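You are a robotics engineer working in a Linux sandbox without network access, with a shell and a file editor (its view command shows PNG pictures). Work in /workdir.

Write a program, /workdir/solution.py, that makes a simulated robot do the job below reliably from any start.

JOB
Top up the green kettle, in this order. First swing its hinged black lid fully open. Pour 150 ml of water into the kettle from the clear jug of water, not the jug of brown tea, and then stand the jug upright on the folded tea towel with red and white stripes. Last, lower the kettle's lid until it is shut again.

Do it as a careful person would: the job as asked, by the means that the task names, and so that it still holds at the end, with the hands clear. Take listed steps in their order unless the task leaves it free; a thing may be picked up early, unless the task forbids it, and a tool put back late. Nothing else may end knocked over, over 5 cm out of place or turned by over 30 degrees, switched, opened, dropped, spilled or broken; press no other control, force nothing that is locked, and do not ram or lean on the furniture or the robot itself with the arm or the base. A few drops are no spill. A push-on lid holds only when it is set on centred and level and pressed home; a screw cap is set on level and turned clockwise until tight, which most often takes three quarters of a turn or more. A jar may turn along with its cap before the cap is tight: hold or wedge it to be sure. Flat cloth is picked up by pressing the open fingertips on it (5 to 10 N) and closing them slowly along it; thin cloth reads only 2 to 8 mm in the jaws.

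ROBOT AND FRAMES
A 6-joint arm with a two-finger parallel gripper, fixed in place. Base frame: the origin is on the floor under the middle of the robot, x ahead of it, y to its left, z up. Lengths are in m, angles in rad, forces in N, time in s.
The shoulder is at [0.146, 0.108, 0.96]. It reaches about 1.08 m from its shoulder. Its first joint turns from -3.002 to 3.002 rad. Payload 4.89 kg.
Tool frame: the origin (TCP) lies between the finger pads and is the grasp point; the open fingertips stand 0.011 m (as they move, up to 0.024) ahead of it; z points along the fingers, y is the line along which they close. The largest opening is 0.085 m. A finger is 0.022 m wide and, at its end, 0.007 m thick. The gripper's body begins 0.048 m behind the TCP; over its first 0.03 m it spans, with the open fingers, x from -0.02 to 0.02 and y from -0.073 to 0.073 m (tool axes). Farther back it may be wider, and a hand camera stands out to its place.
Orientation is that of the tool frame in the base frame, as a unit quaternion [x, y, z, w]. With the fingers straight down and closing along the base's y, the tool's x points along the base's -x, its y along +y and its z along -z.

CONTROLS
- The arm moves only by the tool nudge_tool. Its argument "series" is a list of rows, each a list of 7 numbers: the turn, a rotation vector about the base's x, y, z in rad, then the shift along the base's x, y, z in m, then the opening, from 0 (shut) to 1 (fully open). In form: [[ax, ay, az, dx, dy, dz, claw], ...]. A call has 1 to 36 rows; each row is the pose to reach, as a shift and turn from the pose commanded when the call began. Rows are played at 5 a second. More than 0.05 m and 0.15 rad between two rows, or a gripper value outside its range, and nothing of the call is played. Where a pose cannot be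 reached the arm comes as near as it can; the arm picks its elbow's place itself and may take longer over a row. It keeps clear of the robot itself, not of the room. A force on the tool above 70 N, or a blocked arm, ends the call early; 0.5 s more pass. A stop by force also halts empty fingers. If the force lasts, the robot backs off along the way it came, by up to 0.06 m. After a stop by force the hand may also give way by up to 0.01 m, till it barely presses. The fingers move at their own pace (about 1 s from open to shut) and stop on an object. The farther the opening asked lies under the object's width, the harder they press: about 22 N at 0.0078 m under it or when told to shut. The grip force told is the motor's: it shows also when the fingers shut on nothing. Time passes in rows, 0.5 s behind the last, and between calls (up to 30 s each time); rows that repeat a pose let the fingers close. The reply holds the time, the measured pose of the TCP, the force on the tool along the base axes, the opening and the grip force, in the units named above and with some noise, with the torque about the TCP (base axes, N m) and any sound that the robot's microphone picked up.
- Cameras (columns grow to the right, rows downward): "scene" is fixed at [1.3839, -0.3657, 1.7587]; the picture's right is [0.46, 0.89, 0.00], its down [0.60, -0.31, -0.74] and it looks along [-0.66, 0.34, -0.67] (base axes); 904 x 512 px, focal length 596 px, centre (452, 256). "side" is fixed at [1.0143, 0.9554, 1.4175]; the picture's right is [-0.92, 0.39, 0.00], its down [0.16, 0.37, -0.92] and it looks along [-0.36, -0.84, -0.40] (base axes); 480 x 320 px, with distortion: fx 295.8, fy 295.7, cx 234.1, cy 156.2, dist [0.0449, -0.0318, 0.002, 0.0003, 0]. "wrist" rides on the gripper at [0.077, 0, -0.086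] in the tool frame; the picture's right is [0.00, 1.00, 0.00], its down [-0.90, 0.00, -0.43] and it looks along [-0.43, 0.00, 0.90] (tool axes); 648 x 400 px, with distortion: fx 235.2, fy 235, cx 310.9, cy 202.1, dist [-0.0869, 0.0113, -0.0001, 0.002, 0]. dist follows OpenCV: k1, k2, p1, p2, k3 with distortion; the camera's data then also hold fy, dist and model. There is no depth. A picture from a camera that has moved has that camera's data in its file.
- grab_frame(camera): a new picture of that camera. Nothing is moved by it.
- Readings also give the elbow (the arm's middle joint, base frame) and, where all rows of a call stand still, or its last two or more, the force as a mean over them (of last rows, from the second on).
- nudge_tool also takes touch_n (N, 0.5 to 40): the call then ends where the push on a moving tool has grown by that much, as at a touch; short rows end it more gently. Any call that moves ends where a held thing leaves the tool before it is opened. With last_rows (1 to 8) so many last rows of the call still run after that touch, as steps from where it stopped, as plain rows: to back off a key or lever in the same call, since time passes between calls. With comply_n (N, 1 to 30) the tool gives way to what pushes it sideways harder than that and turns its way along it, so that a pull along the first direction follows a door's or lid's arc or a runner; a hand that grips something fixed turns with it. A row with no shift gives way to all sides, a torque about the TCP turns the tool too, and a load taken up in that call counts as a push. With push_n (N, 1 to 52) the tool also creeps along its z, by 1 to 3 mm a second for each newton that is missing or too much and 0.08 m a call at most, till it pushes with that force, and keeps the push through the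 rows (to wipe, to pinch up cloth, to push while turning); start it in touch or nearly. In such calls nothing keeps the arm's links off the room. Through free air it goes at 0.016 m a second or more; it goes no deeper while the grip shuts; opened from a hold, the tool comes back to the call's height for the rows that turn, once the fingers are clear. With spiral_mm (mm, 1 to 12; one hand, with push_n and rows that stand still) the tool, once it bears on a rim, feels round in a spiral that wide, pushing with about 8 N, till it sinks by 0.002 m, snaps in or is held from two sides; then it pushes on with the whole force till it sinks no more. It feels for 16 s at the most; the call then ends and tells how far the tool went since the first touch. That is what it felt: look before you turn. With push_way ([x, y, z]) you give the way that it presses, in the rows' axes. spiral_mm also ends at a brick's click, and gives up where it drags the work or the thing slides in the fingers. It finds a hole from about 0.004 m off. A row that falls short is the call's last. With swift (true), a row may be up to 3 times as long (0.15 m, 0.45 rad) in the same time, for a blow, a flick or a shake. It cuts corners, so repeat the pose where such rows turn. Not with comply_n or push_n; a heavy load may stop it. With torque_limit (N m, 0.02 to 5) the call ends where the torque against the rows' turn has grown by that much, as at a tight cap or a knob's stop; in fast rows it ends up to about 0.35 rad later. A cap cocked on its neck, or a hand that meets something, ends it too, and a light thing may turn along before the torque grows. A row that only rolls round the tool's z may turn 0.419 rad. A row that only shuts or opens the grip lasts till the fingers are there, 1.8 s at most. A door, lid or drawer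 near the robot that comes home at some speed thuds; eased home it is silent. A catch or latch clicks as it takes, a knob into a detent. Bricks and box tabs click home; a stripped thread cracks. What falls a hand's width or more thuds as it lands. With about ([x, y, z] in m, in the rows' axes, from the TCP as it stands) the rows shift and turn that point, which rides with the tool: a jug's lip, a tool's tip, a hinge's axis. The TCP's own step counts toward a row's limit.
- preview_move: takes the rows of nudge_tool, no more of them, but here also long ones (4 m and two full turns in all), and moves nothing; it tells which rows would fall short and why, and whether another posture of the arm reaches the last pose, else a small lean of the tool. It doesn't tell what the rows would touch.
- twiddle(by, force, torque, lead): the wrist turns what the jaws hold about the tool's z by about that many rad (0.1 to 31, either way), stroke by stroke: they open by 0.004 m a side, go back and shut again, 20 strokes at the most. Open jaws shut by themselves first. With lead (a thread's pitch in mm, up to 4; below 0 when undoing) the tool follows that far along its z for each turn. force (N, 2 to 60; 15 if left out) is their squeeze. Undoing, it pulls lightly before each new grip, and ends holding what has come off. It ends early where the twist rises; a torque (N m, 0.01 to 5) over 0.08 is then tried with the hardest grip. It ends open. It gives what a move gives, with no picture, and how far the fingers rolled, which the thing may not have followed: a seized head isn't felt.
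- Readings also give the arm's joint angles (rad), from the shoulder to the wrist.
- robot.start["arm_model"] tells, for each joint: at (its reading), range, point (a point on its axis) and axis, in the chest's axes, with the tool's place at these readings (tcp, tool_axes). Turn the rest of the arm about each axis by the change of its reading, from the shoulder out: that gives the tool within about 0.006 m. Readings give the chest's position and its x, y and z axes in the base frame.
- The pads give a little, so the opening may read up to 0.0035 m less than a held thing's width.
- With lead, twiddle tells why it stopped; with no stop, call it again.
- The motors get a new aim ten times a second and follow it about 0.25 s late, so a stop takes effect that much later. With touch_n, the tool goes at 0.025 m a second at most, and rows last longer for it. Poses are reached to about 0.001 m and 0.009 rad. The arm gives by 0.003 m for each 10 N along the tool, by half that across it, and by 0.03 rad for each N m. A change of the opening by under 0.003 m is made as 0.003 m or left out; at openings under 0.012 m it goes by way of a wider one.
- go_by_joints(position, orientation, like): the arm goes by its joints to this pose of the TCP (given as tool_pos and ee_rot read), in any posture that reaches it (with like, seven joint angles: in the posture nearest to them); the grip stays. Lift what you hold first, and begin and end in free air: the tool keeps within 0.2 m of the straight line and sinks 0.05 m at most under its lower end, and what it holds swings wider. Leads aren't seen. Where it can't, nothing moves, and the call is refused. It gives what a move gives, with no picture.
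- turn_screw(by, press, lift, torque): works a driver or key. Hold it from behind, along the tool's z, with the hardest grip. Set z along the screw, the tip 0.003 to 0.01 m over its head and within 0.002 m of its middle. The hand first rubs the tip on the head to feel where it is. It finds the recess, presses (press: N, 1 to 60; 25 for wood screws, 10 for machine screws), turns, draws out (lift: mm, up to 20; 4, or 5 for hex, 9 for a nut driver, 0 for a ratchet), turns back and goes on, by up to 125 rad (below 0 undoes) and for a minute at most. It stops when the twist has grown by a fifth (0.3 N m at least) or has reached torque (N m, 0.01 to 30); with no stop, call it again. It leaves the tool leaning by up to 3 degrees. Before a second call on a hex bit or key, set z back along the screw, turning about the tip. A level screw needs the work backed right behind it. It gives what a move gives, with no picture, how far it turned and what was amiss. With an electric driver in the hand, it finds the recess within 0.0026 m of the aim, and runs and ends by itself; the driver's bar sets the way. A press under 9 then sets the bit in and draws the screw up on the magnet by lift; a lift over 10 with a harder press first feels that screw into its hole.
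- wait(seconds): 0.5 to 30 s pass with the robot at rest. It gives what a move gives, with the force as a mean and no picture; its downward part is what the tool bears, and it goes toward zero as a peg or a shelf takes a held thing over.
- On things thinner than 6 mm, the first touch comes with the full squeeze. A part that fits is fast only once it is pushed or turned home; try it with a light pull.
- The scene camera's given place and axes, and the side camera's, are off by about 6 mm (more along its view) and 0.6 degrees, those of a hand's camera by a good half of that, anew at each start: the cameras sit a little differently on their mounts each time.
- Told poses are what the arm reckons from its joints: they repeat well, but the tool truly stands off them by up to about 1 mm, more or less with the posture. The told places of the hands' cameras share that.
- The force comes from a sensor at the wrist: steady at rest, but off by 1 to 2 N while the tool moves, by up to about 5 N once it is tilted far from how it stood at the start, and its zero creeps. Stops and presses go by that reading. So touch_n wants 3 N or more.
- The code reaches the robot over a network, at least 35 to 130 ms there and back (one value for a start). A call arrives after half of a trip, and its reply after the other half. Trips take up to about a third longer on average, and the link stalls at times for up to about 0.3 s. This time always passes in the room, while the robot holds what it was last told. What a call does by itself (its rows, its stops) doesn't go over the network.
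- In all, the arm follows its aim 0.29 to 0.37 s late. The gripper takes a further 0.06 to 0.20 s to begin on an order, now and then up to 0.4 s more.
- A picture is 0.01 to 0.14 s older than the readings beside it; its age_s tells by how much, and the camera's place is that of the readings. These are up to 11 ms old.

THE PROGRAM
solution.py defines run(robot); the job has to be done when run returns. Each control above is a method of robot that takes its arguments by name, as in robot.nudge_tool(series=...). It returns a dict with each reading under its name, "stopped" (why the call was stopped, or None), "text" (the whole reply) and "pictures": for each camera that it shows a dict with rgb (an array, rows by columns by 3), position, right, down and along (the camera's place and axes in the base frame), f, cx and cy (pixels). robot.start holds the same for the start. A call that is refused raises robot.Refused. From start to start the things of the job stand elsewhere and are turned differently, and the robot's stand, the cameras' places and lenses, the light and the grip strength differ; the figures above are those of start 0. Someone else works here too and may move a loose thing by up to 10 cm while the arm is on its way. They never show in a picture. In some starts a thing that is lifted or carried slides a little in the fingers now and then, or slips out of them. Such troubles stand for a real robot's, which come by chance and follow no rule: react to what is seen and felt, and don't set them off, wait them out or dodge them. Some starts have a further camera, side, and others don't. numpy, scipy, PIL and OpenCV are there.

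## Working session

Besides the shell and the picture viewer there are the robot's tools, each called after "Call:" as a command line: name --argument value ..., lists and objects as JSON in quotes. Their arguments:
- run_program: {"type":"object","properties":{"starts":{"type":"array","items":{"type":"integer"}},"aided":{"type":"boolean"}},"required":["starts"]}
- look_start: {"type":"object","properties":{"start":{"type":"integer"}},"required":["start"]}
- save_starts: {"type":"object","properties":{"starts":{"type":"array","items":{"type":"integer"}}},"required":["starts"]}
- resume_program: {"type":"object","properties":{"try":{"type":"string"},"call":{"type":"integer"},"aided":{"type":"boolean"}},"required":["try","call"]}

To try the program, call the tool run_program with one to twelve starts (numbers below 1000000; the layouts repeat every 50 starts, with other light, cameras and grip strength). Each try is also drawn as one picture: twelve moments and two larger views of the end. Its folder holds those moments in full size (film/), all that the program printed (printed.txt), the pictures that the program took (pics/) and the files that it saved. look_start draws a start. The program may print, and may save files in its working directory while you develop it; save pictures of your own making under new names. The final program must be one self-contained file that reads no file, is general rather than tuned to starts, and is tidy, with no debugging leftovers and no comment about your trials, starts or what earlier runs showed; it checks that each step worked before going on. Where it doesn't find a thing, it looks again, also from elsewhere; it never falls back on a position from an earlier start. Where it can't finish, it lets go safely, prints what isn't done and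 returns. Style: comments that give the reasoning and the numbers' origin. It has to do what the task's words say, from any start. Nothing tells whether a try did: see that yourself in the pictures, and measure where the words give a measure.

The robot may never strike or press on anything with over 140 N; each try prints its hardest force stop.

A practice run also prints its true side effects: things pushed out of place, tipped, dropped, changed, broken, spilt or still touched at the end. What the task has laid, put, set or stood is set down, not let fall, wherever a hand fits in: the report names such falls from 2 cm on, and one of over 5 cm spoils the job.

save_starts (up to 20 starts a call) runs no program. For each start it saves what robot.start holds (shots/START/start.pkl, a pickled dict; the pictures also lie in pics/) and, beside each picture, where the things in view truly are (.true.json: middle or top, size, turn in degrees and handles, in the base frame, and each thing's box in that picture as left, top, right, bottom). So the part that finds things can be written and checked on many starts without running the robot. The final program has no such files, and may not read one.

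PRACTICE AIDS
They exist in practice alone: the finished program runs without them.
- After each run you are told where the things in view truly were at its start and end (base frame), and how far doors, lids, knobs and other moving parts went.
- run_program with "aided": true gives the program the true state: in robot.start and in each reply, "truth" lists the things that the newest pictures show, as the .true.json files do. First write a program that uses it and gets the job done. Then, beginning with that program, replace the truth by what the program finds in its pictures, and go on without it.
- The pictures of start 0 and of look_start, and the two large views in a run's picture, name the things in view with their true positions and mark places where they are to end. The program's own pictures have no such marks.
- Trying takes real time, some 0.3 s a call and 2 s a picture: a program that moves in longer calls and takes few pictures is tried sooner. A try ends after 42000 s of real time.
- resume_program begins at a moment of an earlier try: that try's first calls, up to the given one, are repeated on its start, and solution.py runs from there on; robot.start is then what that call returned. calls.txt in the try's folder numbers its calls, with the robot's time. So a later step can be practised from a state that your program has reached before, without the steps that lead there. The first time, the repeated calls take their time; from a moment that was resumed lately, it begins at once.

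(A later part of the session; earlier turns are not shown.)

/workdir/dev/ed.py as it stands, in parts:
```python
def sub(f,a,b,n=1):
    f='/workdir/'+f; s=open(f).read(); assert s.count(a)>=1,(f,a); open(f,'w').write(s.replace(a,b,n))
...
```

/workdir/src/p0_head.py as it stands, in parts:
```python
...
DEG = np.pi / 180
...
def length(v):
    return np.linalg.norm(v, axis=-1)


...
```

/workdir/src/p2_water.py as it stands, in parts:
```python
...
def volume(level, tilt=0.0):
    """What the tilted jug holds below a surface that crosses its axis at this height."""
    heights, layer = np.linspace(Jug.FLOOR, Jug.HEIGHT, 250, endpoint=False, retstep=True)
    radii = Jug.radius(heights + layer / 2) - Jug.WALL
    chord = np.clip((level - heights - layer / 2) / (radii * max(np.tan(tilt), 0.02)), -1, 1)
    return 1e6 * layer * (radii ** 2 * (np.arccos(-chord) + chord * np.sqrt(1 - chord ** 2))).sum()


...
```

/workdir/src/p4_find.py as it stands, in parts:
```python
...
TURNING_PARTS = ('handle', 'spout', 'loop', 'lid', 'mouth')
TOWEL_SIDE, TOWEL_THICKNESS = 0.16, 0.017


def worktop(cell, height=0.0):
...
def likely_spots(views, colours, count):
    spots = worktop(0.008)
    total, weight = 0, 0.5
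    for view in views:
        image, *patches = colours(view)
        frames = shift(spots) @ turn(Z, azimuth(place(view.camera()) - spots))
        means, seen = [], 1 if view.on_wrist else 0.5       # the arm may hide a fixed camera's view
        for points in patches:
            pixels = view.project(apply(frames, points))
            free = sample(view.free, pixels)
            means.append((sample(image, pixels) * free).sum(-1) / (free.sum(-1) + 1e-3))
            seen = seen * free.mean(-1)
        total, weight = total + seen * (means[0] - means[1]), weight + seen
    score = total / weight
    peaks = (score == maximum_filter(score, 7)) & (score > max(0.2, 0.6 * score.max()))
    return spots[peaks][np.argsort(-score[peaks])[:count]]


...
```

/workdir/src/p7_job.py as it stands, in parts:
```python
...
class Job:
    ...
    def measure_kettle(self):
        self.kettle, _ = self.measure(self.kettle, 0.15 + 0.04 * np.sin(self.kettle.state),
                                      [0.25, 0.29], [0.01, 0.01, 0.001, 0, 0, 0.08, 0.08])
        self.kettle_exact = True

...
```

```bash
cd /workdir && cat src/p7_job.py; cat dev/ed.py
```

```text
# ---------------------------------------------------------------------------------------------
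# The job
# ---------------------------------------------------------------------------------------------

def need(condition, trouble):
    if not condition:
        raise Setback(trouble)


def hide_jug(views, jug):
    body = np.concatenate([ring(Jug.FOOT_RADIUS + 0.003, -0.002, 24),
                           ring(Jug.RIM_RADIUS + 0.003, Jug.HEIGHT, 24)])
    handle = np.concatenate([Jug.HANDLE + 0.007 * (X + side * Y + Z) for side in (1, -1)])
    for view, part in itertools.product(views, (body, handle)):
        view.mask(apply(jug.pose, part))


class Job:
    SHORTFALL = 9.0         # a smaller one is within what a further pour would miss by
    FIRM_BITE = 0.026       # the jug sags from 0.01 m down, and may slide by 0.016 m at once

    def __init__(self, robot):
        self.arm = Arm(robot)
        self.kinematics = self.arm.kinematics
        self.kettle = self.jug = self.towel = None      # as last seen standing
        self.calibrated = False
        self.kettle_exact = False   # whether the kettle was measured since the last survey
        self.held = None            # the jug's pose in the tool frame, while it is in the hand
        self.lift = None            # the tool's way up, while the gripped jug still stands
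        self.firm = False           # whether the last look showed it sitting well there
        self.water = None           # what the jug is taken to hold
        self.water_seen = None      # what the last look showed it to hold, in the hand
        self.filled = None          # what it held before the first pour

    # Getting about

    def things(self):
        return [thing for thing in (self.kettle, self.jug if self.held is None else None) if thing]

    def aloft(self):
        return self.arm.pose if self.lift is None else self.lift[-1]

    def travel(self, *goals):
        """Go to the first of these poses to which a clear way is found. A jug that has just been
        gripped is lifted only when its way is known, so that it is not held longer than needed."""
        spheres = hand_spheres(self.arm.opening) if self.held is None else load_spheres(self.held)
        for scatter, goal in itertools.product((0, 40), goals):
            path = route(self.kinematics, self.aloft(), goal, spheres, self.things(), self.held,
                         scatter)
            if path is not None:
                lift, self.lift = self.lift, None
                if lift is not None:
                    self.arm.go(lift, speed=0.1)
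                return self.arm.go(path)
        raise Setback('no clear way was found for the arm')

    # Looking

    def grips_wall(self):
        """Flat pads on the curved wall of 0.003 m read up to about twice that."""
        return 0.002 < self.arm.width() < 0.0095

    def look(self):
        """A wrist picture. A jug in the hand is measured in it and then blanked out."""
        arm = self.arm
        view = arm.look(exact=self.held is None)
        if self.held is not None:
            need(self.grips_wall(), 'the jug has slipped out of the hand')
            jug, share = fit_in_hand(Jug(arm.pose @ self.held), view,
                                     place(arm.pose @ shift(TIP / 2 * Z)))
            self.water_seen = None
            if share > 0.55:
                self.held = np.linalg.inv(arm.pose) @ jug.pose
                if tilt_of(jug.pose) < 10 * DEG and (level := water_level(jug, view, self.water)):
                    self.water_seen = volume(level, tilt_of(jug.pose))
            self.firm = share > 0.55 and bite_of(self.held) > self.FIRM_BITE
            hide_jug([view], Jug(arm.pose @ self.held))
        return view

    def survey(self):
        """Find the things on the worktop, looking from more places for as long as one is missing."""
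        views, self.kettle_exact = [], False
        for x, y in [(0.47, 0.25), (0.47, -0.12), (0.4, -0.35), (0.4, 0.45), (0.53, 0.05)]:
            # From here the camera looks down by 40 degrees and the hand clears the open lid.
            camera = shift([x, y, COUNTER + 0.48]) @ turn(Z, np.pi / 2) @ turn(X, 130 * DEG)
            self.travel(camera @ np.linalg.inv(self.arm.camera))
            self.arm.grip(WIDE)
            views.append(self.look())
            if len(views) > 1 and self.locate(views[-3:] + self.arm.look_fixed()):
                return
        raise Setback('the kettle, the jug of water and the towel were not all found')

    def locate(self, views):
        kettle = find(Kettle, views, self.kettle.state if self.kettle else 0.0)
        jug = find(Jug, views)
        if jug:
            hide_jug(views, jug)
        towel = find_towel(views)
        self.kettle, self.jug = kettle or self.kettle, jug or self.jug
        self.towel = self.towel if towel is None else towel
        return kettle and jug and towel is not None

    def views_of(self, target, distances, count):
        """Pictures of a point from sides, and with turns of the camera, that differ well."""
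        poses = viewpoints(self.arm, target, distances, degrees(45, 57), self.things())
        joints, sights = self.kinematics.inverse(poses), unit(place(poses @ self.arm.camera) - target)
        views, sameness = [], 0
        for _ in range(count):
            costs = sameness + abs(joints - self.arm.joints()) @ [1, 1, 1, 0.7, 0.7, 0.5]
            self.travel(*poses[np.argsort(costs)[:12]])
            self.arm.grip(WIDE)
            views.append(self.look())
            sameness += 6 * ramp(length(sights - unit(place(views[-1].told) - target)), 0.7, 0)
            if not self.calibrated:
                sameness += 6 * ramp(length(turn_between(self.arm.pose, poses)), 1.5, 0)
        return views

    def measure(self, thing, height, distances, play):
        """Fit a thing to close pictures. The first time, this also calibrates the wrist camera's
        mount, which is some mm off; a third picture and the worktop's height tell the two apart."""
        count, reaches, mount_play = ((2, (6, 4, 3), np.zeros(6)) if self.calibrated else
                                      (3, (14, 8, 4, 3), np.repeat([0.005, 0.006], 3)))
        views = self.views_of(place(thing.pose) + height * Z, distances, count)
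        thing = fit(oriented(thing, views, 25), views, play, reaches, mount_play=mount_play)
        need(min(support(thing, [view])[0] for view in views) > 0.5,
             f'the {type(thing).__name__.lower()} is not where it was seen')
        self.arm.mount, self.calibrated = views[0].mount, True
        return thing, views

    def measure_kettle(self):
        self.kettle, _ = self.measure(self.kettle, 0.15 + 0.04 * np.sin(self.kettle.state),
                                      [0.25, 0.29], [0.01, 0.01, 0.001, 0, 0, 0.08, 0.08])
        self.kettle_exact = True

    def measure_jug(self):
        """The jug may stand on the worktop or on the towel, so its height is left open."""
        jug, views = self.measure(self.jug, 0.09, [0.21, 0.24],
                                  [0.01, 0.01, 0.01, 0.02, 0.02, 0.08, 0])
        levels = [level for view in views if (level := water_level(jug, view))]
        # Only water is greener than the dry wall, so this also tells it from tea.
        need(levels or self.filled, 'no water shows in the jug')
        # Something green behind the dry wall can feign a line, but only above the real one.
        self.jug = replace(jug, state=min(levels, default=jug.state))
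        self.water = volume(self.jug.state)
        return views

    def confirm(self, thing):
        """Make sure that nobody has moved a thing since it was measured."""
        views, leeway = [self.look()], 0.005
        if support(thing, views)[1] < 30:
            views, leeway = self.arm.look_fixed(), 0.025    # those cameras may be 2 cm off
        for view in views:
            seen = fit(thing, [view], [leeway, leeway, 0.001, 0, 0, 0.02, 0.01], (10, 6, 4))
            if (support(seen, [view], spread=1.8)[0] > 0.5
                    and length(place(seen.pose) - place(thing.pose)) < leeway):
                return
        raise Setback(f'the {type(thing).__name__.lower()} is not where it was measured')

    # The lid

    def swing_lid(self, target):
        for _ in range(4):
            self.measure_kettle()
            # The angle is measured to 1 degree; an unlatched lid stands open by 2.5.
            if self.kettle.state > target - 1.5 * DEG if target else self.kettle.state < 1.2 * DEG:
                return
            # Two degrees past the end make up for the play of the bar in the jaws.
            stroke = lid_stroke(self.arm, self.kettle, [self.jug], target + (2 if target else -2) * DEG)
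            need(stroke, 'the lid is out of reach')
            self.make_stroke(stroke)
        raise Setback('the lid does not stay where it is put')

    def make_stroke(self, stroke):
        arm = self.arm
        arm.grip(stroke.opening)
        self.travel(stroke.poses[0])
        self.confirm(self.kettle)
        finished = False
        try:
            arm.go(stroke.poses[1:2], speed=0.025, touch_n=5)
            self.confirm(self.kettle)
            if stroke.opening:
                arm.grip(0)
                need(0.005 < arm.width() < 0.012, "the jaws missed the lid's bar of 0.008 m")
            arm.heard = ''
            finished = arm.glide(stroke.poses[2:-2], speed=0.022, spin=0.25, touch_n=15)
            if stroke.angles[-1] < 0 and length(place(arm.pose - stroke.poses[-3])) < 0.01:
                self.press_home()
            self.kettle = replace(self.kettle, state=np.clip(stroke.angles[-1], 0, Kettle.OPEN))
        finally:
            arm.grip(stroke.opening)
            arm.glide(stroke.poses[-2:] if finished else [arm.pose @ shift(-0.045 * Z)], speed=0.06)

    def press_home(self):
        """Press the lid down until its catch clicks, which may take up to 40 N. The arm acts as a
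        spring, of about 10 N for each 0.004 m, so it is eased off before the jaws open."""
        arm = self.arm
        for _ in range(4):
            if 'click' not in arm.heard:
                arm.go([moved(arm.pose, -0.004 * Z)], speed=0.01)
        arm.go([moved(arm.pose, place(arm.measured() - arm.pose) - 0.001 * Z)], speed=0.02)

    def open_lid(self):
        self.swing_lid(Kettle.OPEN)

    def shut_lid(self):
        self.swing_lid(0.0)

    # Taking the jug and setting it down

    def holding(self, poses):
        """The tool's poses for these of the jug."""
        return poses @ np.linalg.inv(self.held)

    def take_jug(self, amount):
        """Grip the jug, as just measured, in such a way that this amount can be poured."""
        arm = self.arm
        stand = plan_grasp(self.kinematics, self.jug, self.kettle, self.towel, amount)
        need(stand, 'the jug cannot be taken in a way that serves')
        arm.grip(ASTRIDE)
        self.travel(stand.leave[-1])
        self.confirm(self.jug)
        try:
            arm.go(stand.leave[::-1], speed=0.025, touch_n=5)
            self.confirm(self.jug)
            arm.grip(0)
            need(self.grips_wall(), "the jaws missed the jug's wall")
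        except Setback:
            arm.grip(ASTRIDE)
            arm.glide(stand.leave[-1:], speed=0.06)
            raise
        self.held = stand.held
        self.lift = self.holding(stand.lift[1:])
        self.look()
        need(self.firm, 'the jug does not sit firmly in the hand')

    def lower(self, stand):
        """Set the jug down. The last 0.03 m are felt for, as it may have slid since it was seen."""
        arm, spot = self.arm, stand.lift[0]
        arm.go(self.holding([*stand.lift[:1:-1], moved(spot, 0.03 * Z)]), speed=0.1)
        arm.glide(self.holding([moved(spot, (COUNTER - 0.009 - place(spot)[2]) * Z)]),
                  speed=0.012, touch_n=4)
        need(self.grips_wall(), 'the jug has slipped out of the hand')
        need(arm.reading['stopped'], 'nothing bears the jug where it is to stand')
        self.jug = replace(self.jug, pose=levelled(arm.pose @ self.held))
        self.let_go()

    def let_go(self):
        paths, _ = ways_out(self.kinematics, self.arm.pose[None], self.held)
        self.held = self.lift = None
        self.arm.grip(ASTRIDE)
        if place(self.arm.pose)[2] - TIP < COUNTER + TOWEL_THICKNESS + Jug.HEIGHT + 0.02:
            self.arm.glide(paths[0], speed=0.05)

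    def put_back(self):
        """Stand the jug where it was taken from, or as near to that as the arm now reaches."""
        yaw, nearer = choices(degrees(0, 15, -15, 30, -30), [0, 0.01, 0.02])
        spots = moved(levelled(self.jug.pose) @ turn(Z, yaw),
                      nearer[:, None] * self.kinematics.inward(self.jug.pose))
        stand = plan_stand(self.kinematics, spots, 5 * abs(yaw) + 100 * nearer, self.held, self.things())
        need(stand, 'the jug cannot be put back')
        self.travel(self.holding(stand.lift[-1]))
        self.lower(stand)

    # The water

    def gauge(self):
        """Take what the jug holds from the last look. An unexpected reading may be of something
        green behind the jug, so it counts only once it is borne out from elsewhere."""
        amounts = [self.water]
        for count in range(4):
            if count:
                pose = self.aloft()
                self.travel(*(moved(pose, back * self.kinematics.inward(pose) + up * Z)
                              for back, up in [(0.05, 0.04), (0.02, 0.05), (0.05, 0)]))
                self.look()
            if self.water_seen:
                if min(abs(self.water_seen - amount) for amount in amounts) < self.SHORTFALL:
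                    self.water = self.water_seen
                    return
                amounts.append(self.water_seen)
        raise Setback('the water line cannot be made out')

    def missing(self):
        return AMOUNT - (self.filled - self.water if self.filled else 0)

    def pour(self):
        if not self.kettle_exact:
            self.open_lid()
        self.measure_jug()
        self.take_jug(max(self.missing(), self.SHORTFALL))
        self.gauge()        # seen from the same place before and after, errors of the view cancel
        for _ in range(3):
            if self.missing() > self.SHORTFALL:
                self.pour_once()
                self.look()
                self.gauge()
        need(self.missing() <= self.SHORTFALL, 'too little water has run out')
        print(f'{self.filled - self.water:.0f} ml poured')

    def pour_once(self):
        # Too little can be topped up, but too much cannot be taken back, so the aim is a bit low.
        arm, amount = self.arm, self.missing() - 2
        plan = plan_pour(self.kinematics, self.kettle, self.held, self.water, amount, arm.joints())
        need(plan, 'the kettle cannot be poured into with this grasp')
        self.travel(plan[0].approach(self.kettle)[0])
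        self.confirm(self.kettle)
        need(self.firm, 'the jug has slid in the hand')
        approach = np.r_[[arm.pose], replace(plan[0], held=self.held).approach(self.kettle)[2:]]
        try:
            arm.go(approach, speed=0.15, spin=0.5)
            # The jug's weight now turns it the other way in the jaws, so it is measured again.
            self.confirm(self.kettle)
            self.tip(replace(plan[0], held=self.held), amount)
        finally:
            reached = length(place(approach) - place(arm.pose)).argmin()
            arm.glide(approach[reached::-1], speed=0.15, spin=0.5)

    def tip(self, pour, amount):
        poses = pour.poses(self.kettle, pour_tilts(self.water, peak_tilt(self.water, amount)))
        need(self.firm and self.kinematics.strain(poses) < 0.8
             and self.kinematics.keeps_clear(poses, load_spheres(self.held), [self.kettle], 0.003),
             'the jug has slid in the hand')
        self.filled, self.water = self.filled or self.water, self.water - amount
        need(self.arm.play(poses), 'the pour was cut short')

    # The towel

    def carry_to_towel(self):
        for _ in range(3):
            stand = plan_towel(self.kinematics, self.towel, self.held, self.things(), self.arm.joints())
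            need(stand, 'the towel cannot be reached with this grasp')
            self.travel(self.holding(stand.lift[-1]))
            views = [self.look()] + self.arm.look_fixed()
            hide_jug(views, Jug(self.arm.pose @ self.held))
            towel = find_towel(views)
            need(towel is not None, 'the towel is not where it was seen')
            if length(towel - self.towel) < 0.025:      # past the jug it is seen no better than that
                return self.lower(stand)
            self.towel = towel
        raise Setback('the towel does not stay in its place')

    def stand_jug(self):
        for _ in range(3):
            if self.held is not None:
                self.carry_to_towel()
            views = self.measure_jug()
            hide_jug(views, self.jug)
            towel = find_towel(views)
            if towel is not None:
                self.towel, off = towel, length((place(self.jug.pose) - towel)[:2])
                if off < TOWEL_SIDE / 2 - Jug.FOOT_RADIUS and tilt_of(self.jug.pose) < 5 * DEG:
                    return
            self.take_jug(0)
        raise Setback('the jug does not stand on the towel')

    # Setbacks

    def free_hand(self):
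        if self.held is not None and self.lift is None and self.grips_wall():
            self.put_back()
        elif self.held is not None:
            self.let_go()

    def attempt(self, step, tries=5):
        """After a setback, the hand is freed and everything is looked for anew."""
        for count in range(tries):
            try:
                if count or self.kettle is None:
                    self.free_hand()
                    self.survey()
                step()
                return True
            except (Setback, self.arm.robot.Refused) as trouble:
                print(f'setback: {trouble}')
        return False

    def withdraw(self):
        self.free_hand()
        self.travel(self.arm.home)


def run(robot):
    job = Job(robot)
    steps = [(job.open_lid, "opening the kettle's lid"), (job.pour, 'pouring 150 ml'),
             (job.stand_jug, 'standing the jug on the towel'), (job.shut_lid, 'shutting the lid')]
    while steps and job.attempt(steps[0][0]):
        print(f'done: {steps.pop(0)[1]}')
    if not job.attempt(job.withdraw, tries=1):
        steps.append((job.withdraw, 'getting the hand clear'))
    if steps:
        print('not done: ' + ', '.join(name for _, name in steps))
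def sub(f,a,b,n=1):
    f='/workdir/'+f; s=open(f).read(); assert s.count(a)>=1,(f,a); open(f,'w').write(s.replace(a,b,n))
def cut(f,a,b,new=''):
    f='/workdir/'+f; s=open(f).read(); i=s.index(a); j=s.index(b,i) if b else len(s); open(f,'w').write(s[:i]+new+s[j:])
```

```bash
cd /workdir && cp -r src src_bak_027 && python - <<'E'
import sys; sys.path.insert(0,'dev')
from ed import *
sub('src/p4_find.py','''    score = total / weight
    peaks''','''    score = total / weight * (length(spots[..., :2]) < REACH)
    peaks''')
sub('src/p4_find.py','''TOWEL_SIDE, TOWEL_THICKNESS = 0.16, 0.017
''','''TOWEL_SIDE, TOWEL_THICKNESS = 0.16, 0.017
REACH = 1.15        # nothing farther from the base's origin could be taken from above
''')
sub('src/p7_job.py','''        self.jug = replace(jug, state=min(levels, default=jug.state))
        self.water = volume(self.jug.state)
''','''        self.jug = replace(jug, state=min(levels, default=jug.state))
        if levels:
            self.water = volume(self.jug.state)
''')
sub('src/p7_job.py','''        for _ in range(4):
            self.measure_kettle()
            # The angle is measured to 1 degree; an unlatched lid stands open by 2.5.
            if self.kettle.state > target - 1.5 * DEG if target else self.kettle.state < 1.2 * DEG:
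                return
''','''        for strokes in range(5):
            self.measure_kettle()
            # A shut lid is measured to half a degree, and an unlatched one stands open by 2.5. An
            # open one may read a few degrees low, which is the likelier the more it was pushed.
            leeway = max(1.5, strokes + 0.5) * DEG if target else 1.2 * DEG
            if (target - self.kettle.state if target else self.kettle.state) < leeway:
                return
''')
sub('src/p7_job.py','''    FIRM_BITE = 0.026       # the jug sags from 0.01 m down, and may slide by 0.016 m at once''',
'''    FIRM_BITE = 0.026       # the pads need 0.01 m of wall to keep the jug level; the rest is reserve''')
E
grep -n "share > 0.55" src/p7_job.py; awk 'length>100 {print FILENAME": "FNR": "length}' src/*.py; cat dev/trace.py dev/devhook.py; grep -h "lid\b\|state" runs/026*/log.txt | head -40
```

```text
72:            if share > 0.55:
76:            self.firm = share > 0.55 and bite_of(self.held) > self.FIRM_BITE
src/p1_things.py: 47: 101
src/p1_things.py: 65: 102
src/p3_vision.py: 96: 103
src/p3_vision.py: 220: 103
src/p4_find.py: 71: 101
src/p5_arm.py: 96: 101
src/p5_arm.py: 164: 102
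src/p6_plan.py: 61: 108
src/p6_plan.py: 288: 101
src/p6_plan.py: 304: 103
src/p7_job.py: 20: 101
src/p7_job.py: 81: 101
src/p7_job.py: 106: 102
src/p7_job.py: 171: 104
src/p7_job.py: 263: 105
src/p7_job.py: 334: 104
src/p7_job.py: 341: 101
# ---- development only: tracing
import time as _t
np.set_printoptions(precision=2,suppress=True,linewidth=200)
def _diff(a,b): return f"d={(place(a.pose)-place(b.pose))*1000} r={turn_between(b.pose,a.pose)/DEG}"
def _true(th):
    try: t=true_kettle() if isinstance(th,Kettle) else true_jug()
    except KeyError: return f'at {place(th.pose)*1000} yaw {azimuth(th.pose[:3,0])/DEG:.1f} tilt {tilt_of(th.pose)/DEG:.1f}'+(f' lid {th.state/DEG:.1f}' if isinstance(th,Kettle) else '')
    return _diff(th,t)+(f' lid {th.state/DEG:.1f}/{t.state/DEG:.1f}' if isinstance(th,Kettle) else '')
def _wrap(cls,name,after):
    f=getattr(cls,name)
    def g(s,*a,**k):
        r=f(s,*a,**k); after(s,r,*a,**k); return r
    setattr(cls,name,g)
def _T(j): return f"[{j.arm.reading['time']:.0f}s f{j.arm.robot.n}]"
_wrap(Job,'locate',lambda j,r,v: print(_T(j),'locate',bool(r),j.kettle and _true(j.kettle),'|',j.jug and _true(j.jug),'| towel',None if j.towel is None else j.towel*1000))
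_wrap(Job,'measure',lambda j,r,*a: print(_T(j),'measure',type(r[0]).__name__,_true(r[0]),'sup',[f'{support(r[0],[v])[0]:.2f}/{support(r[0],[v])[1]}' for v in r[1]],'mount',j.arm.mount*1000,*([[round(volume(water_level(r[0],v) or 0)) for v in r[1]]] if isinstance(r[0],Jug) else [])))
def _conf(j,th):
    try: _confirm(j,th)
    finally:
        v=j.view
        if support(th,[v])[1]>3:
            s=fit(th,[v],[.005,.005,.001,0,0,.02,.01],(10,6,4)); print(_T(j),'confirm',type(th).__name__,'%.2f/%d'%support(s,[v],spread=1.8),'%.1f mm'%length((place(s.pose)-place(th.pose))*1000))
_confirm=Job.confirm; Job.confirm=_conf
_fih=fit_in_hand; _share=[0]
def fit_in_hand(*a):
    r=_fih(*a); _share[0]=r[1]; return r
def _looked(j,v):
    j.view=v
    if j.held is not None: print(_T(j),f'inhand {_share[0]:.2f} bite {bite_of(j.held)*1000:.1f} tilt {tilt_of(j.arm.pose@j.held)/DEG:.1f}/{TRUTH.get("water jug",{}).get("tilt")} w {j.arm.width()*1000:.1f} ml',j.water_seen and round(j.water_seen,1))
_wrap(Job,'look',_looked)
_wrap(Arm,'grip',lambda a,r,o: o==0 and print('  shut',a.width(),a.reading['finger_force'],a.reading['contact_force']))
_wrap(Arm,'glide',lambda a,r,p,**k: ('touch_n' in k or not r) and print('  glide',list(k.values()),r,str(a.reading['stopped'])[:50],a.reading['contact_force'],'left',(place(p[-1])-place(a.measured()))*1000))
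def _fn(name,after):
    f=globals()[name]
    def g(*a):
        t=_t.time(); r=f(*a); print('  '+name,f'{_t.time()-t:.1f}s',None if r is None else after(r)); return r
    globals()[name]=g
_fn('lid_stroke',lambda s:f"{'hold' if s.opening else 'push'} {s.angles[0]/DEG:.0f}>{s.angles[-1]/DEG:.0f} el {np.arcsin(np.clip(-s.poses[[2,-3],2,2],-1,1))/DEG}")
_fn('plan_grasp',lambda g:f"around {azimuth(place(np.linalg.inv(g.held)))/DEG:.0f} lean {np.arccos(-g.held[2,2])/DEG:.0f} bite {bite_of(g.held)*1000:.0f}")
_fn('find_towel',lambda t:t*1000)
def _tip(j,p,a):
    w=j.water
    print(_T(j),f'TIP water {w:.1f} amount {a:.1f} brim {p.brim/DEG:.1f} peak {peak_tilt(w,a)/DEG:.2f} bearing {p.bearing/DEG} beyond {p.beyond*1000} beside {p.beside*1000} gap {p.gap*1000} short {p.short*1000}')
    if DRY: j.filled=w+150
    else: _realtip(j,p,a)
_realtip=Job.tip; Job.tip=_tip
_run=run
def run(robot):
    t=_t.time(); r=Spy(robot); _run(r); print('END sim',r.last['time'],'real',round(_t.time()-t))
# ---- development only
import pickle as _pk
TRUTH={}
import builtins as _b
def print(*a):
    with open('log.txt','a') as f: _b.print(*a,file=f)
    if str(a[0]).startswith(('setback','not done','END')) or 'ml poured' in str(a[0]): _b.print(*a)
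class Spy:
    def __init__(s,r): s.r=r; s.start=r.start; s.Refused=r.Refused; s.n=0; s.last=r.start; s.tag=''; s.note(r.start)
    def note(s,rep):
        for t in rep.get('truth',[]) or []: TRUTH[t['name']]=t
    def grab_frame(s,camera):
        import sys
        rep=s.r.grab_frame(camera=camera); s.note(rep); s.n+=1
        f=sys._getframe(1)
        while f.f_code.co_name in ('look','look_fixed','<listcomp>'): f=f.f_back
        d=dict(rep); d['truth']=list(TRUTH.values()); d['reading']={k:v for k,v in s.last.items() if k not in('pictures','truth','text')}
        P=dict(d['pictures'][camera]); P['png']=cv2.imencode('.png',P.pop('rgb'))[1].tobytes(); d['pictures']={camera:P}
        _pk.dump(d,open(f'f{s.n:02d}_{camera}_{f.f_code.co_name}{s.tag}.pkl','wb')); return rep
    def __getattr__(s,k):
        def call(**kw):
            rep=getattr(s.r,k)(**kw); s.note(rep)
            if 'tool_pos' in rep: s.last=rep
            ex=[l for l in rep['text'].split('\n') if not l.startswith('joints allow') and l.split(':')[0] not in ('time','tool_pos','ee_rot','contact_force','mean force','ft_torque','grip_width','finger_force','joint angles','elbow','chest position','chest axes')]
            if ex and 'as much as was asked' not in str(ex) or len(ex)>1: print('TEXT',rep.get('time'),[e[:120] for e in ex])
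            return rep
        return call
def true_jug(T=TRUTH,level=0.065):
    t=T['water jug']; y=t['yaw']*DEG; c=np.array(t['centre'])-0.0207*heading(y); return Jug(shift([c[0],c[1],c[2]-0.065])@turn(Z,y),level)
def true_kettle(T=TRUTH):
    l=T['kettle lid']; y=np.arctan2(-l['axis'][0],l['axis'][1])
    if 'kettle' in T: y+=wrap(T['kettle']['yaw']*DEG-y)/2
    c=np.array(l['pivot'])-0.063*heading(y)
    if abs(l['now'])<1: c=(c+l['centre'])/2
    return Kettle(standing(c[0],c[1],y),l['now']*DEG)
[8s f4] locate True at [ 805.32 -372.32  870.  ] yaw 129.0 tilt 0.0 lid 0.0 | at [862.2  216.16 870.  ] yaw -39.0 tilt 0.0 | towel [810.67 427.33 887.  ]
[26s f7] measure Kettle at [ 803.75 -375.04  870.01] yaw 129.1 tilt 0.0 lid -0.0 sup ['0.77/289', '0.77/285', '0.76/286'] mount [ 0.03  0.14  1.51  0.2  -3.9   1.21]
[61s f11] measure Kettle at [ 803.93 -373.96  869.38] yaw 129.4 tilt 0.0 lid 94.6 sup ['0.69/252', '0.71/309'] mount [ 0.03  0.14  1.51  0.2  -3.9   1.21]
done: opening the kettle's lid
[152s f26] measure Kettle at [ 803.76 -374.04  868.58] yaw 130.1 tilt 0.0 lid 94.6 sup ['0.69/307', '0.71/259'] mount [ 0.03  0.14  1.51  0.2  -3.9   1.21]
[191s f30] measure Kettle at [ 803.5  -374.26  869.84] yaw 129.3 tilt 0.0 lid -0.2 sup ['0.71/284', '0.78/285'] mount [ 0.03  0.14  1.51  0.2  -3.9   1.21]
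done: shutting the lid
[10s f4] locate True at [ 672.36 -239.46  870.  ] yaw -21.0 tilt 0.0 lid 0.0 | at [721.    22.43 870.  ] yaw 15.0 tilt 0.0 | towel [733.33 252.67 887.  ]
[28s f7] measure Kettle at [ 676.2  -239.18  870.4 ] yaw -21.2 tilt 0.0 lid -0.4 sup ['0.76/248', '0.75/274', '0.72/290'] mount [ 2.87  2.8  -1.9  -2.52  0.8   0.41]
[64s f11] measure Kettle at [ 676.4  -240.65  870.28] yaw -20.4 tilt 0.0 lid 59.6 sup ['0.75/301', '0.68/292'] mount [ 2.87  2.8  -1.9  -2.52  0.8   0.41]
[96s f15] measure Kettle at [ 675.98 -239.53  868.95] yaw -20.7 tilt 0.0 lid 95.8 sup ['0.78/222', '0.71/255'] mount [ 2.87  2.8  -1.9  -2.52  0.8   0.41]
done: opening the kettle's lid
[174s f30] measure Kettle at [ 676.78 -240.14  868.67] yaw -20.7 tilt 0.0 lid 95.3 sup ['0.81/221', '0.77/226'] mount [ 2.87  2.8  -1.9  -2.52  0.8   0.41]
[210s f34] measure Kettle at [ 676.19 -239.9   869.78] yaw -20.3 tilt 0.0 lid 59.1 sup ['0.75/295', '0.73/296'] mount [ 2.87  2.8  -1.9  -2.52  0.8   0.41]
[247s f38] measure Kettle at [ 675.44 -240.37  870.09] yaw -19.9 tilt 0.0 lid -0.8 sup ['0.71/263', '0.77/250'] mount [ 2.87  2.8  -1.9  -2.52  0.8   0.41]
done: shutting the lid
[10s f4] locate True at [ 727.66 -209.91  870.  ] yaw -102.0 tilt 0.0 lid 0.0 | at [813.14 155.04 870.  ] yaw -90.0 tilt 0.0 | towel [756. 540. 887.]
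[26s f7] measure Kettle at [ 729.88 -209.94  870.35] yaw -100.7 tilt 0.0 lid -0.0 sup ['0.76/286', '0.79/239', '0.77/281'] mount [ 1.55  0.8   0.05 -1.24  0.37 -2.58]
[61s f11] measure Kettle at [ 729.39 -211.78  869.52] yaw -101.1 tilt 0.0 lid 94.7 sup ['0.67/282', '0.70/294'] mount [ 1.55  0.8   0.05 -1.24  0.37 -2.58]
done: opening the kettle's lid
[159s f26] measure Kettle at [ 730.46 -212.33  868.75] yaw -101.1 tilt 0.0 lid 95.0 sup ['0.79/237', '0.83/233'] mount [ 1.55  0.8   0.05 -1.24  0.37 -2.58]
[199s f30] measure Kettle at [ 730.28 -212.    869.9 ] yaw -101.3 tilt 0.0 lid -0.2 sup ['0.82/258', '0.75/282'] mount [ 1.55  0.8   0.05 -1.24  0.37 -2.58]
done: shutting the lid
[8s f4] locate True at [ 737.86 -262.21  870.  ] yaw -96.0 tilt 0.0 lid 0.0 | at [728.42  73.2  870.  ] yaw -96.0 tilt 0.0 | towel [778. 436. 887.]
[25s f7] measure Kettle at [ 738.28 -261.02  870.03] yaw -94.7 tilt 0.0 lid 0.0 sup ['0.78/284', '0.80/236', '0.74/281'] mount [-0.25  0.9   2.49  4.24  1.12 -1.85]
[60s f11] measure Kettle at [ 738.17 -262.09  869.21] yaw -93.9 tilt 0.0 lid 94.5 sup ['0.70/271', '0.80/221'] mount [-0.25  0.9   2.49  4.24  1.12 -1.85]
done: opening the kettle's lid
[144s f26] measure Kettle at [ 738.72 -262.01  868.51] yaw -94.4 tilt 0.0 lid 95.0 sup ['0.80/226', '0.67/307'] mount [-0.25  0.9   2.49  4.24  1.12 -1.85]
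[182s f30] measure Kettle at [ 738.24 -261.42  869.78] yaw -94.5 tilt 0.0 lid 0.2 sup ['0.79/280', '0.79/231'] mount [-0.25  0.9   2.49  4.24  1.12 -1.85]
done: shutting the lid
[8s f4] locate True at [ 661.27 -279.44  870.  ] yaw 39.0 tilt 0.0 lid 0.0 | at [658.06 -69.6  870.  ] yaw 99.0 tilt 0.0 | towel [850.67 295.33 887.  ]
[26s f7] measure Kettle at [ 659.99 -274.7   871.33] yaw 38.9 tilt 0.0 lid -0.8 sup ['0.75/279', '0.69/320', '0.76/251'] mount [ 2.58  1.26 -0.77  5.71 -0.85 -0.82]
[65s f11] measure Kettle at [ 661.61 -273.97  870.25] yaw 39.4 tilt 0.0 lid 93.9 sup ['0.76/284', '0.74/216'] mount [ 2.58  1.26 -0.77  5.71 -0.85 -0.82]
done: opening the kettle's lid
[154s f26] measure Kettle at [ 661.37 -273.75  870.46] yaw 39.4 tilt 0.0 lid 94.4 sup ['0.69/223', '0.76/308'] mount [ 2.58  1.26 -0.77  5.71 -0.85 -0.82]
[195s f30] measure Kettle at [ 660.12 -274.25  871.25] yaw 40.0 tilt 0.0 lid -0.1 sup ['0.76/284', '0.78/232'] mount [ 2.58  1.26 -0.77  5.71 -0.85 -0.82]
done: shutting the lid
[9s f4] locate True at [ 771.41 -264.98  870.  ] yaw 81.0 tilt 0.0 lid 0.0 | at [696.59  17.4  870.  ] yaw -78.0 tilt 0.0 | towel [769.33 212.67 887.  ]
[26s f7] measure Kettle at [ 766.6  -263.17  870.38] yaw 81.7 tilt 0.0 lid 0.0 sup ['0.76/288', '0.75/285', '0.81/228'] mount [ 2.01 -4.15 -3.11  0.77 -0.14 -2.97]
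[62s f11] measure Kettle at [ 766.93 -262.01  869.09] yaw 81.7 tilt 0.0 lid 94.1 sup ['0.77/271', '0.72/228'] mount [ 2.01 -4.15 -3.11  0.77 -0.14 -2.97]
```

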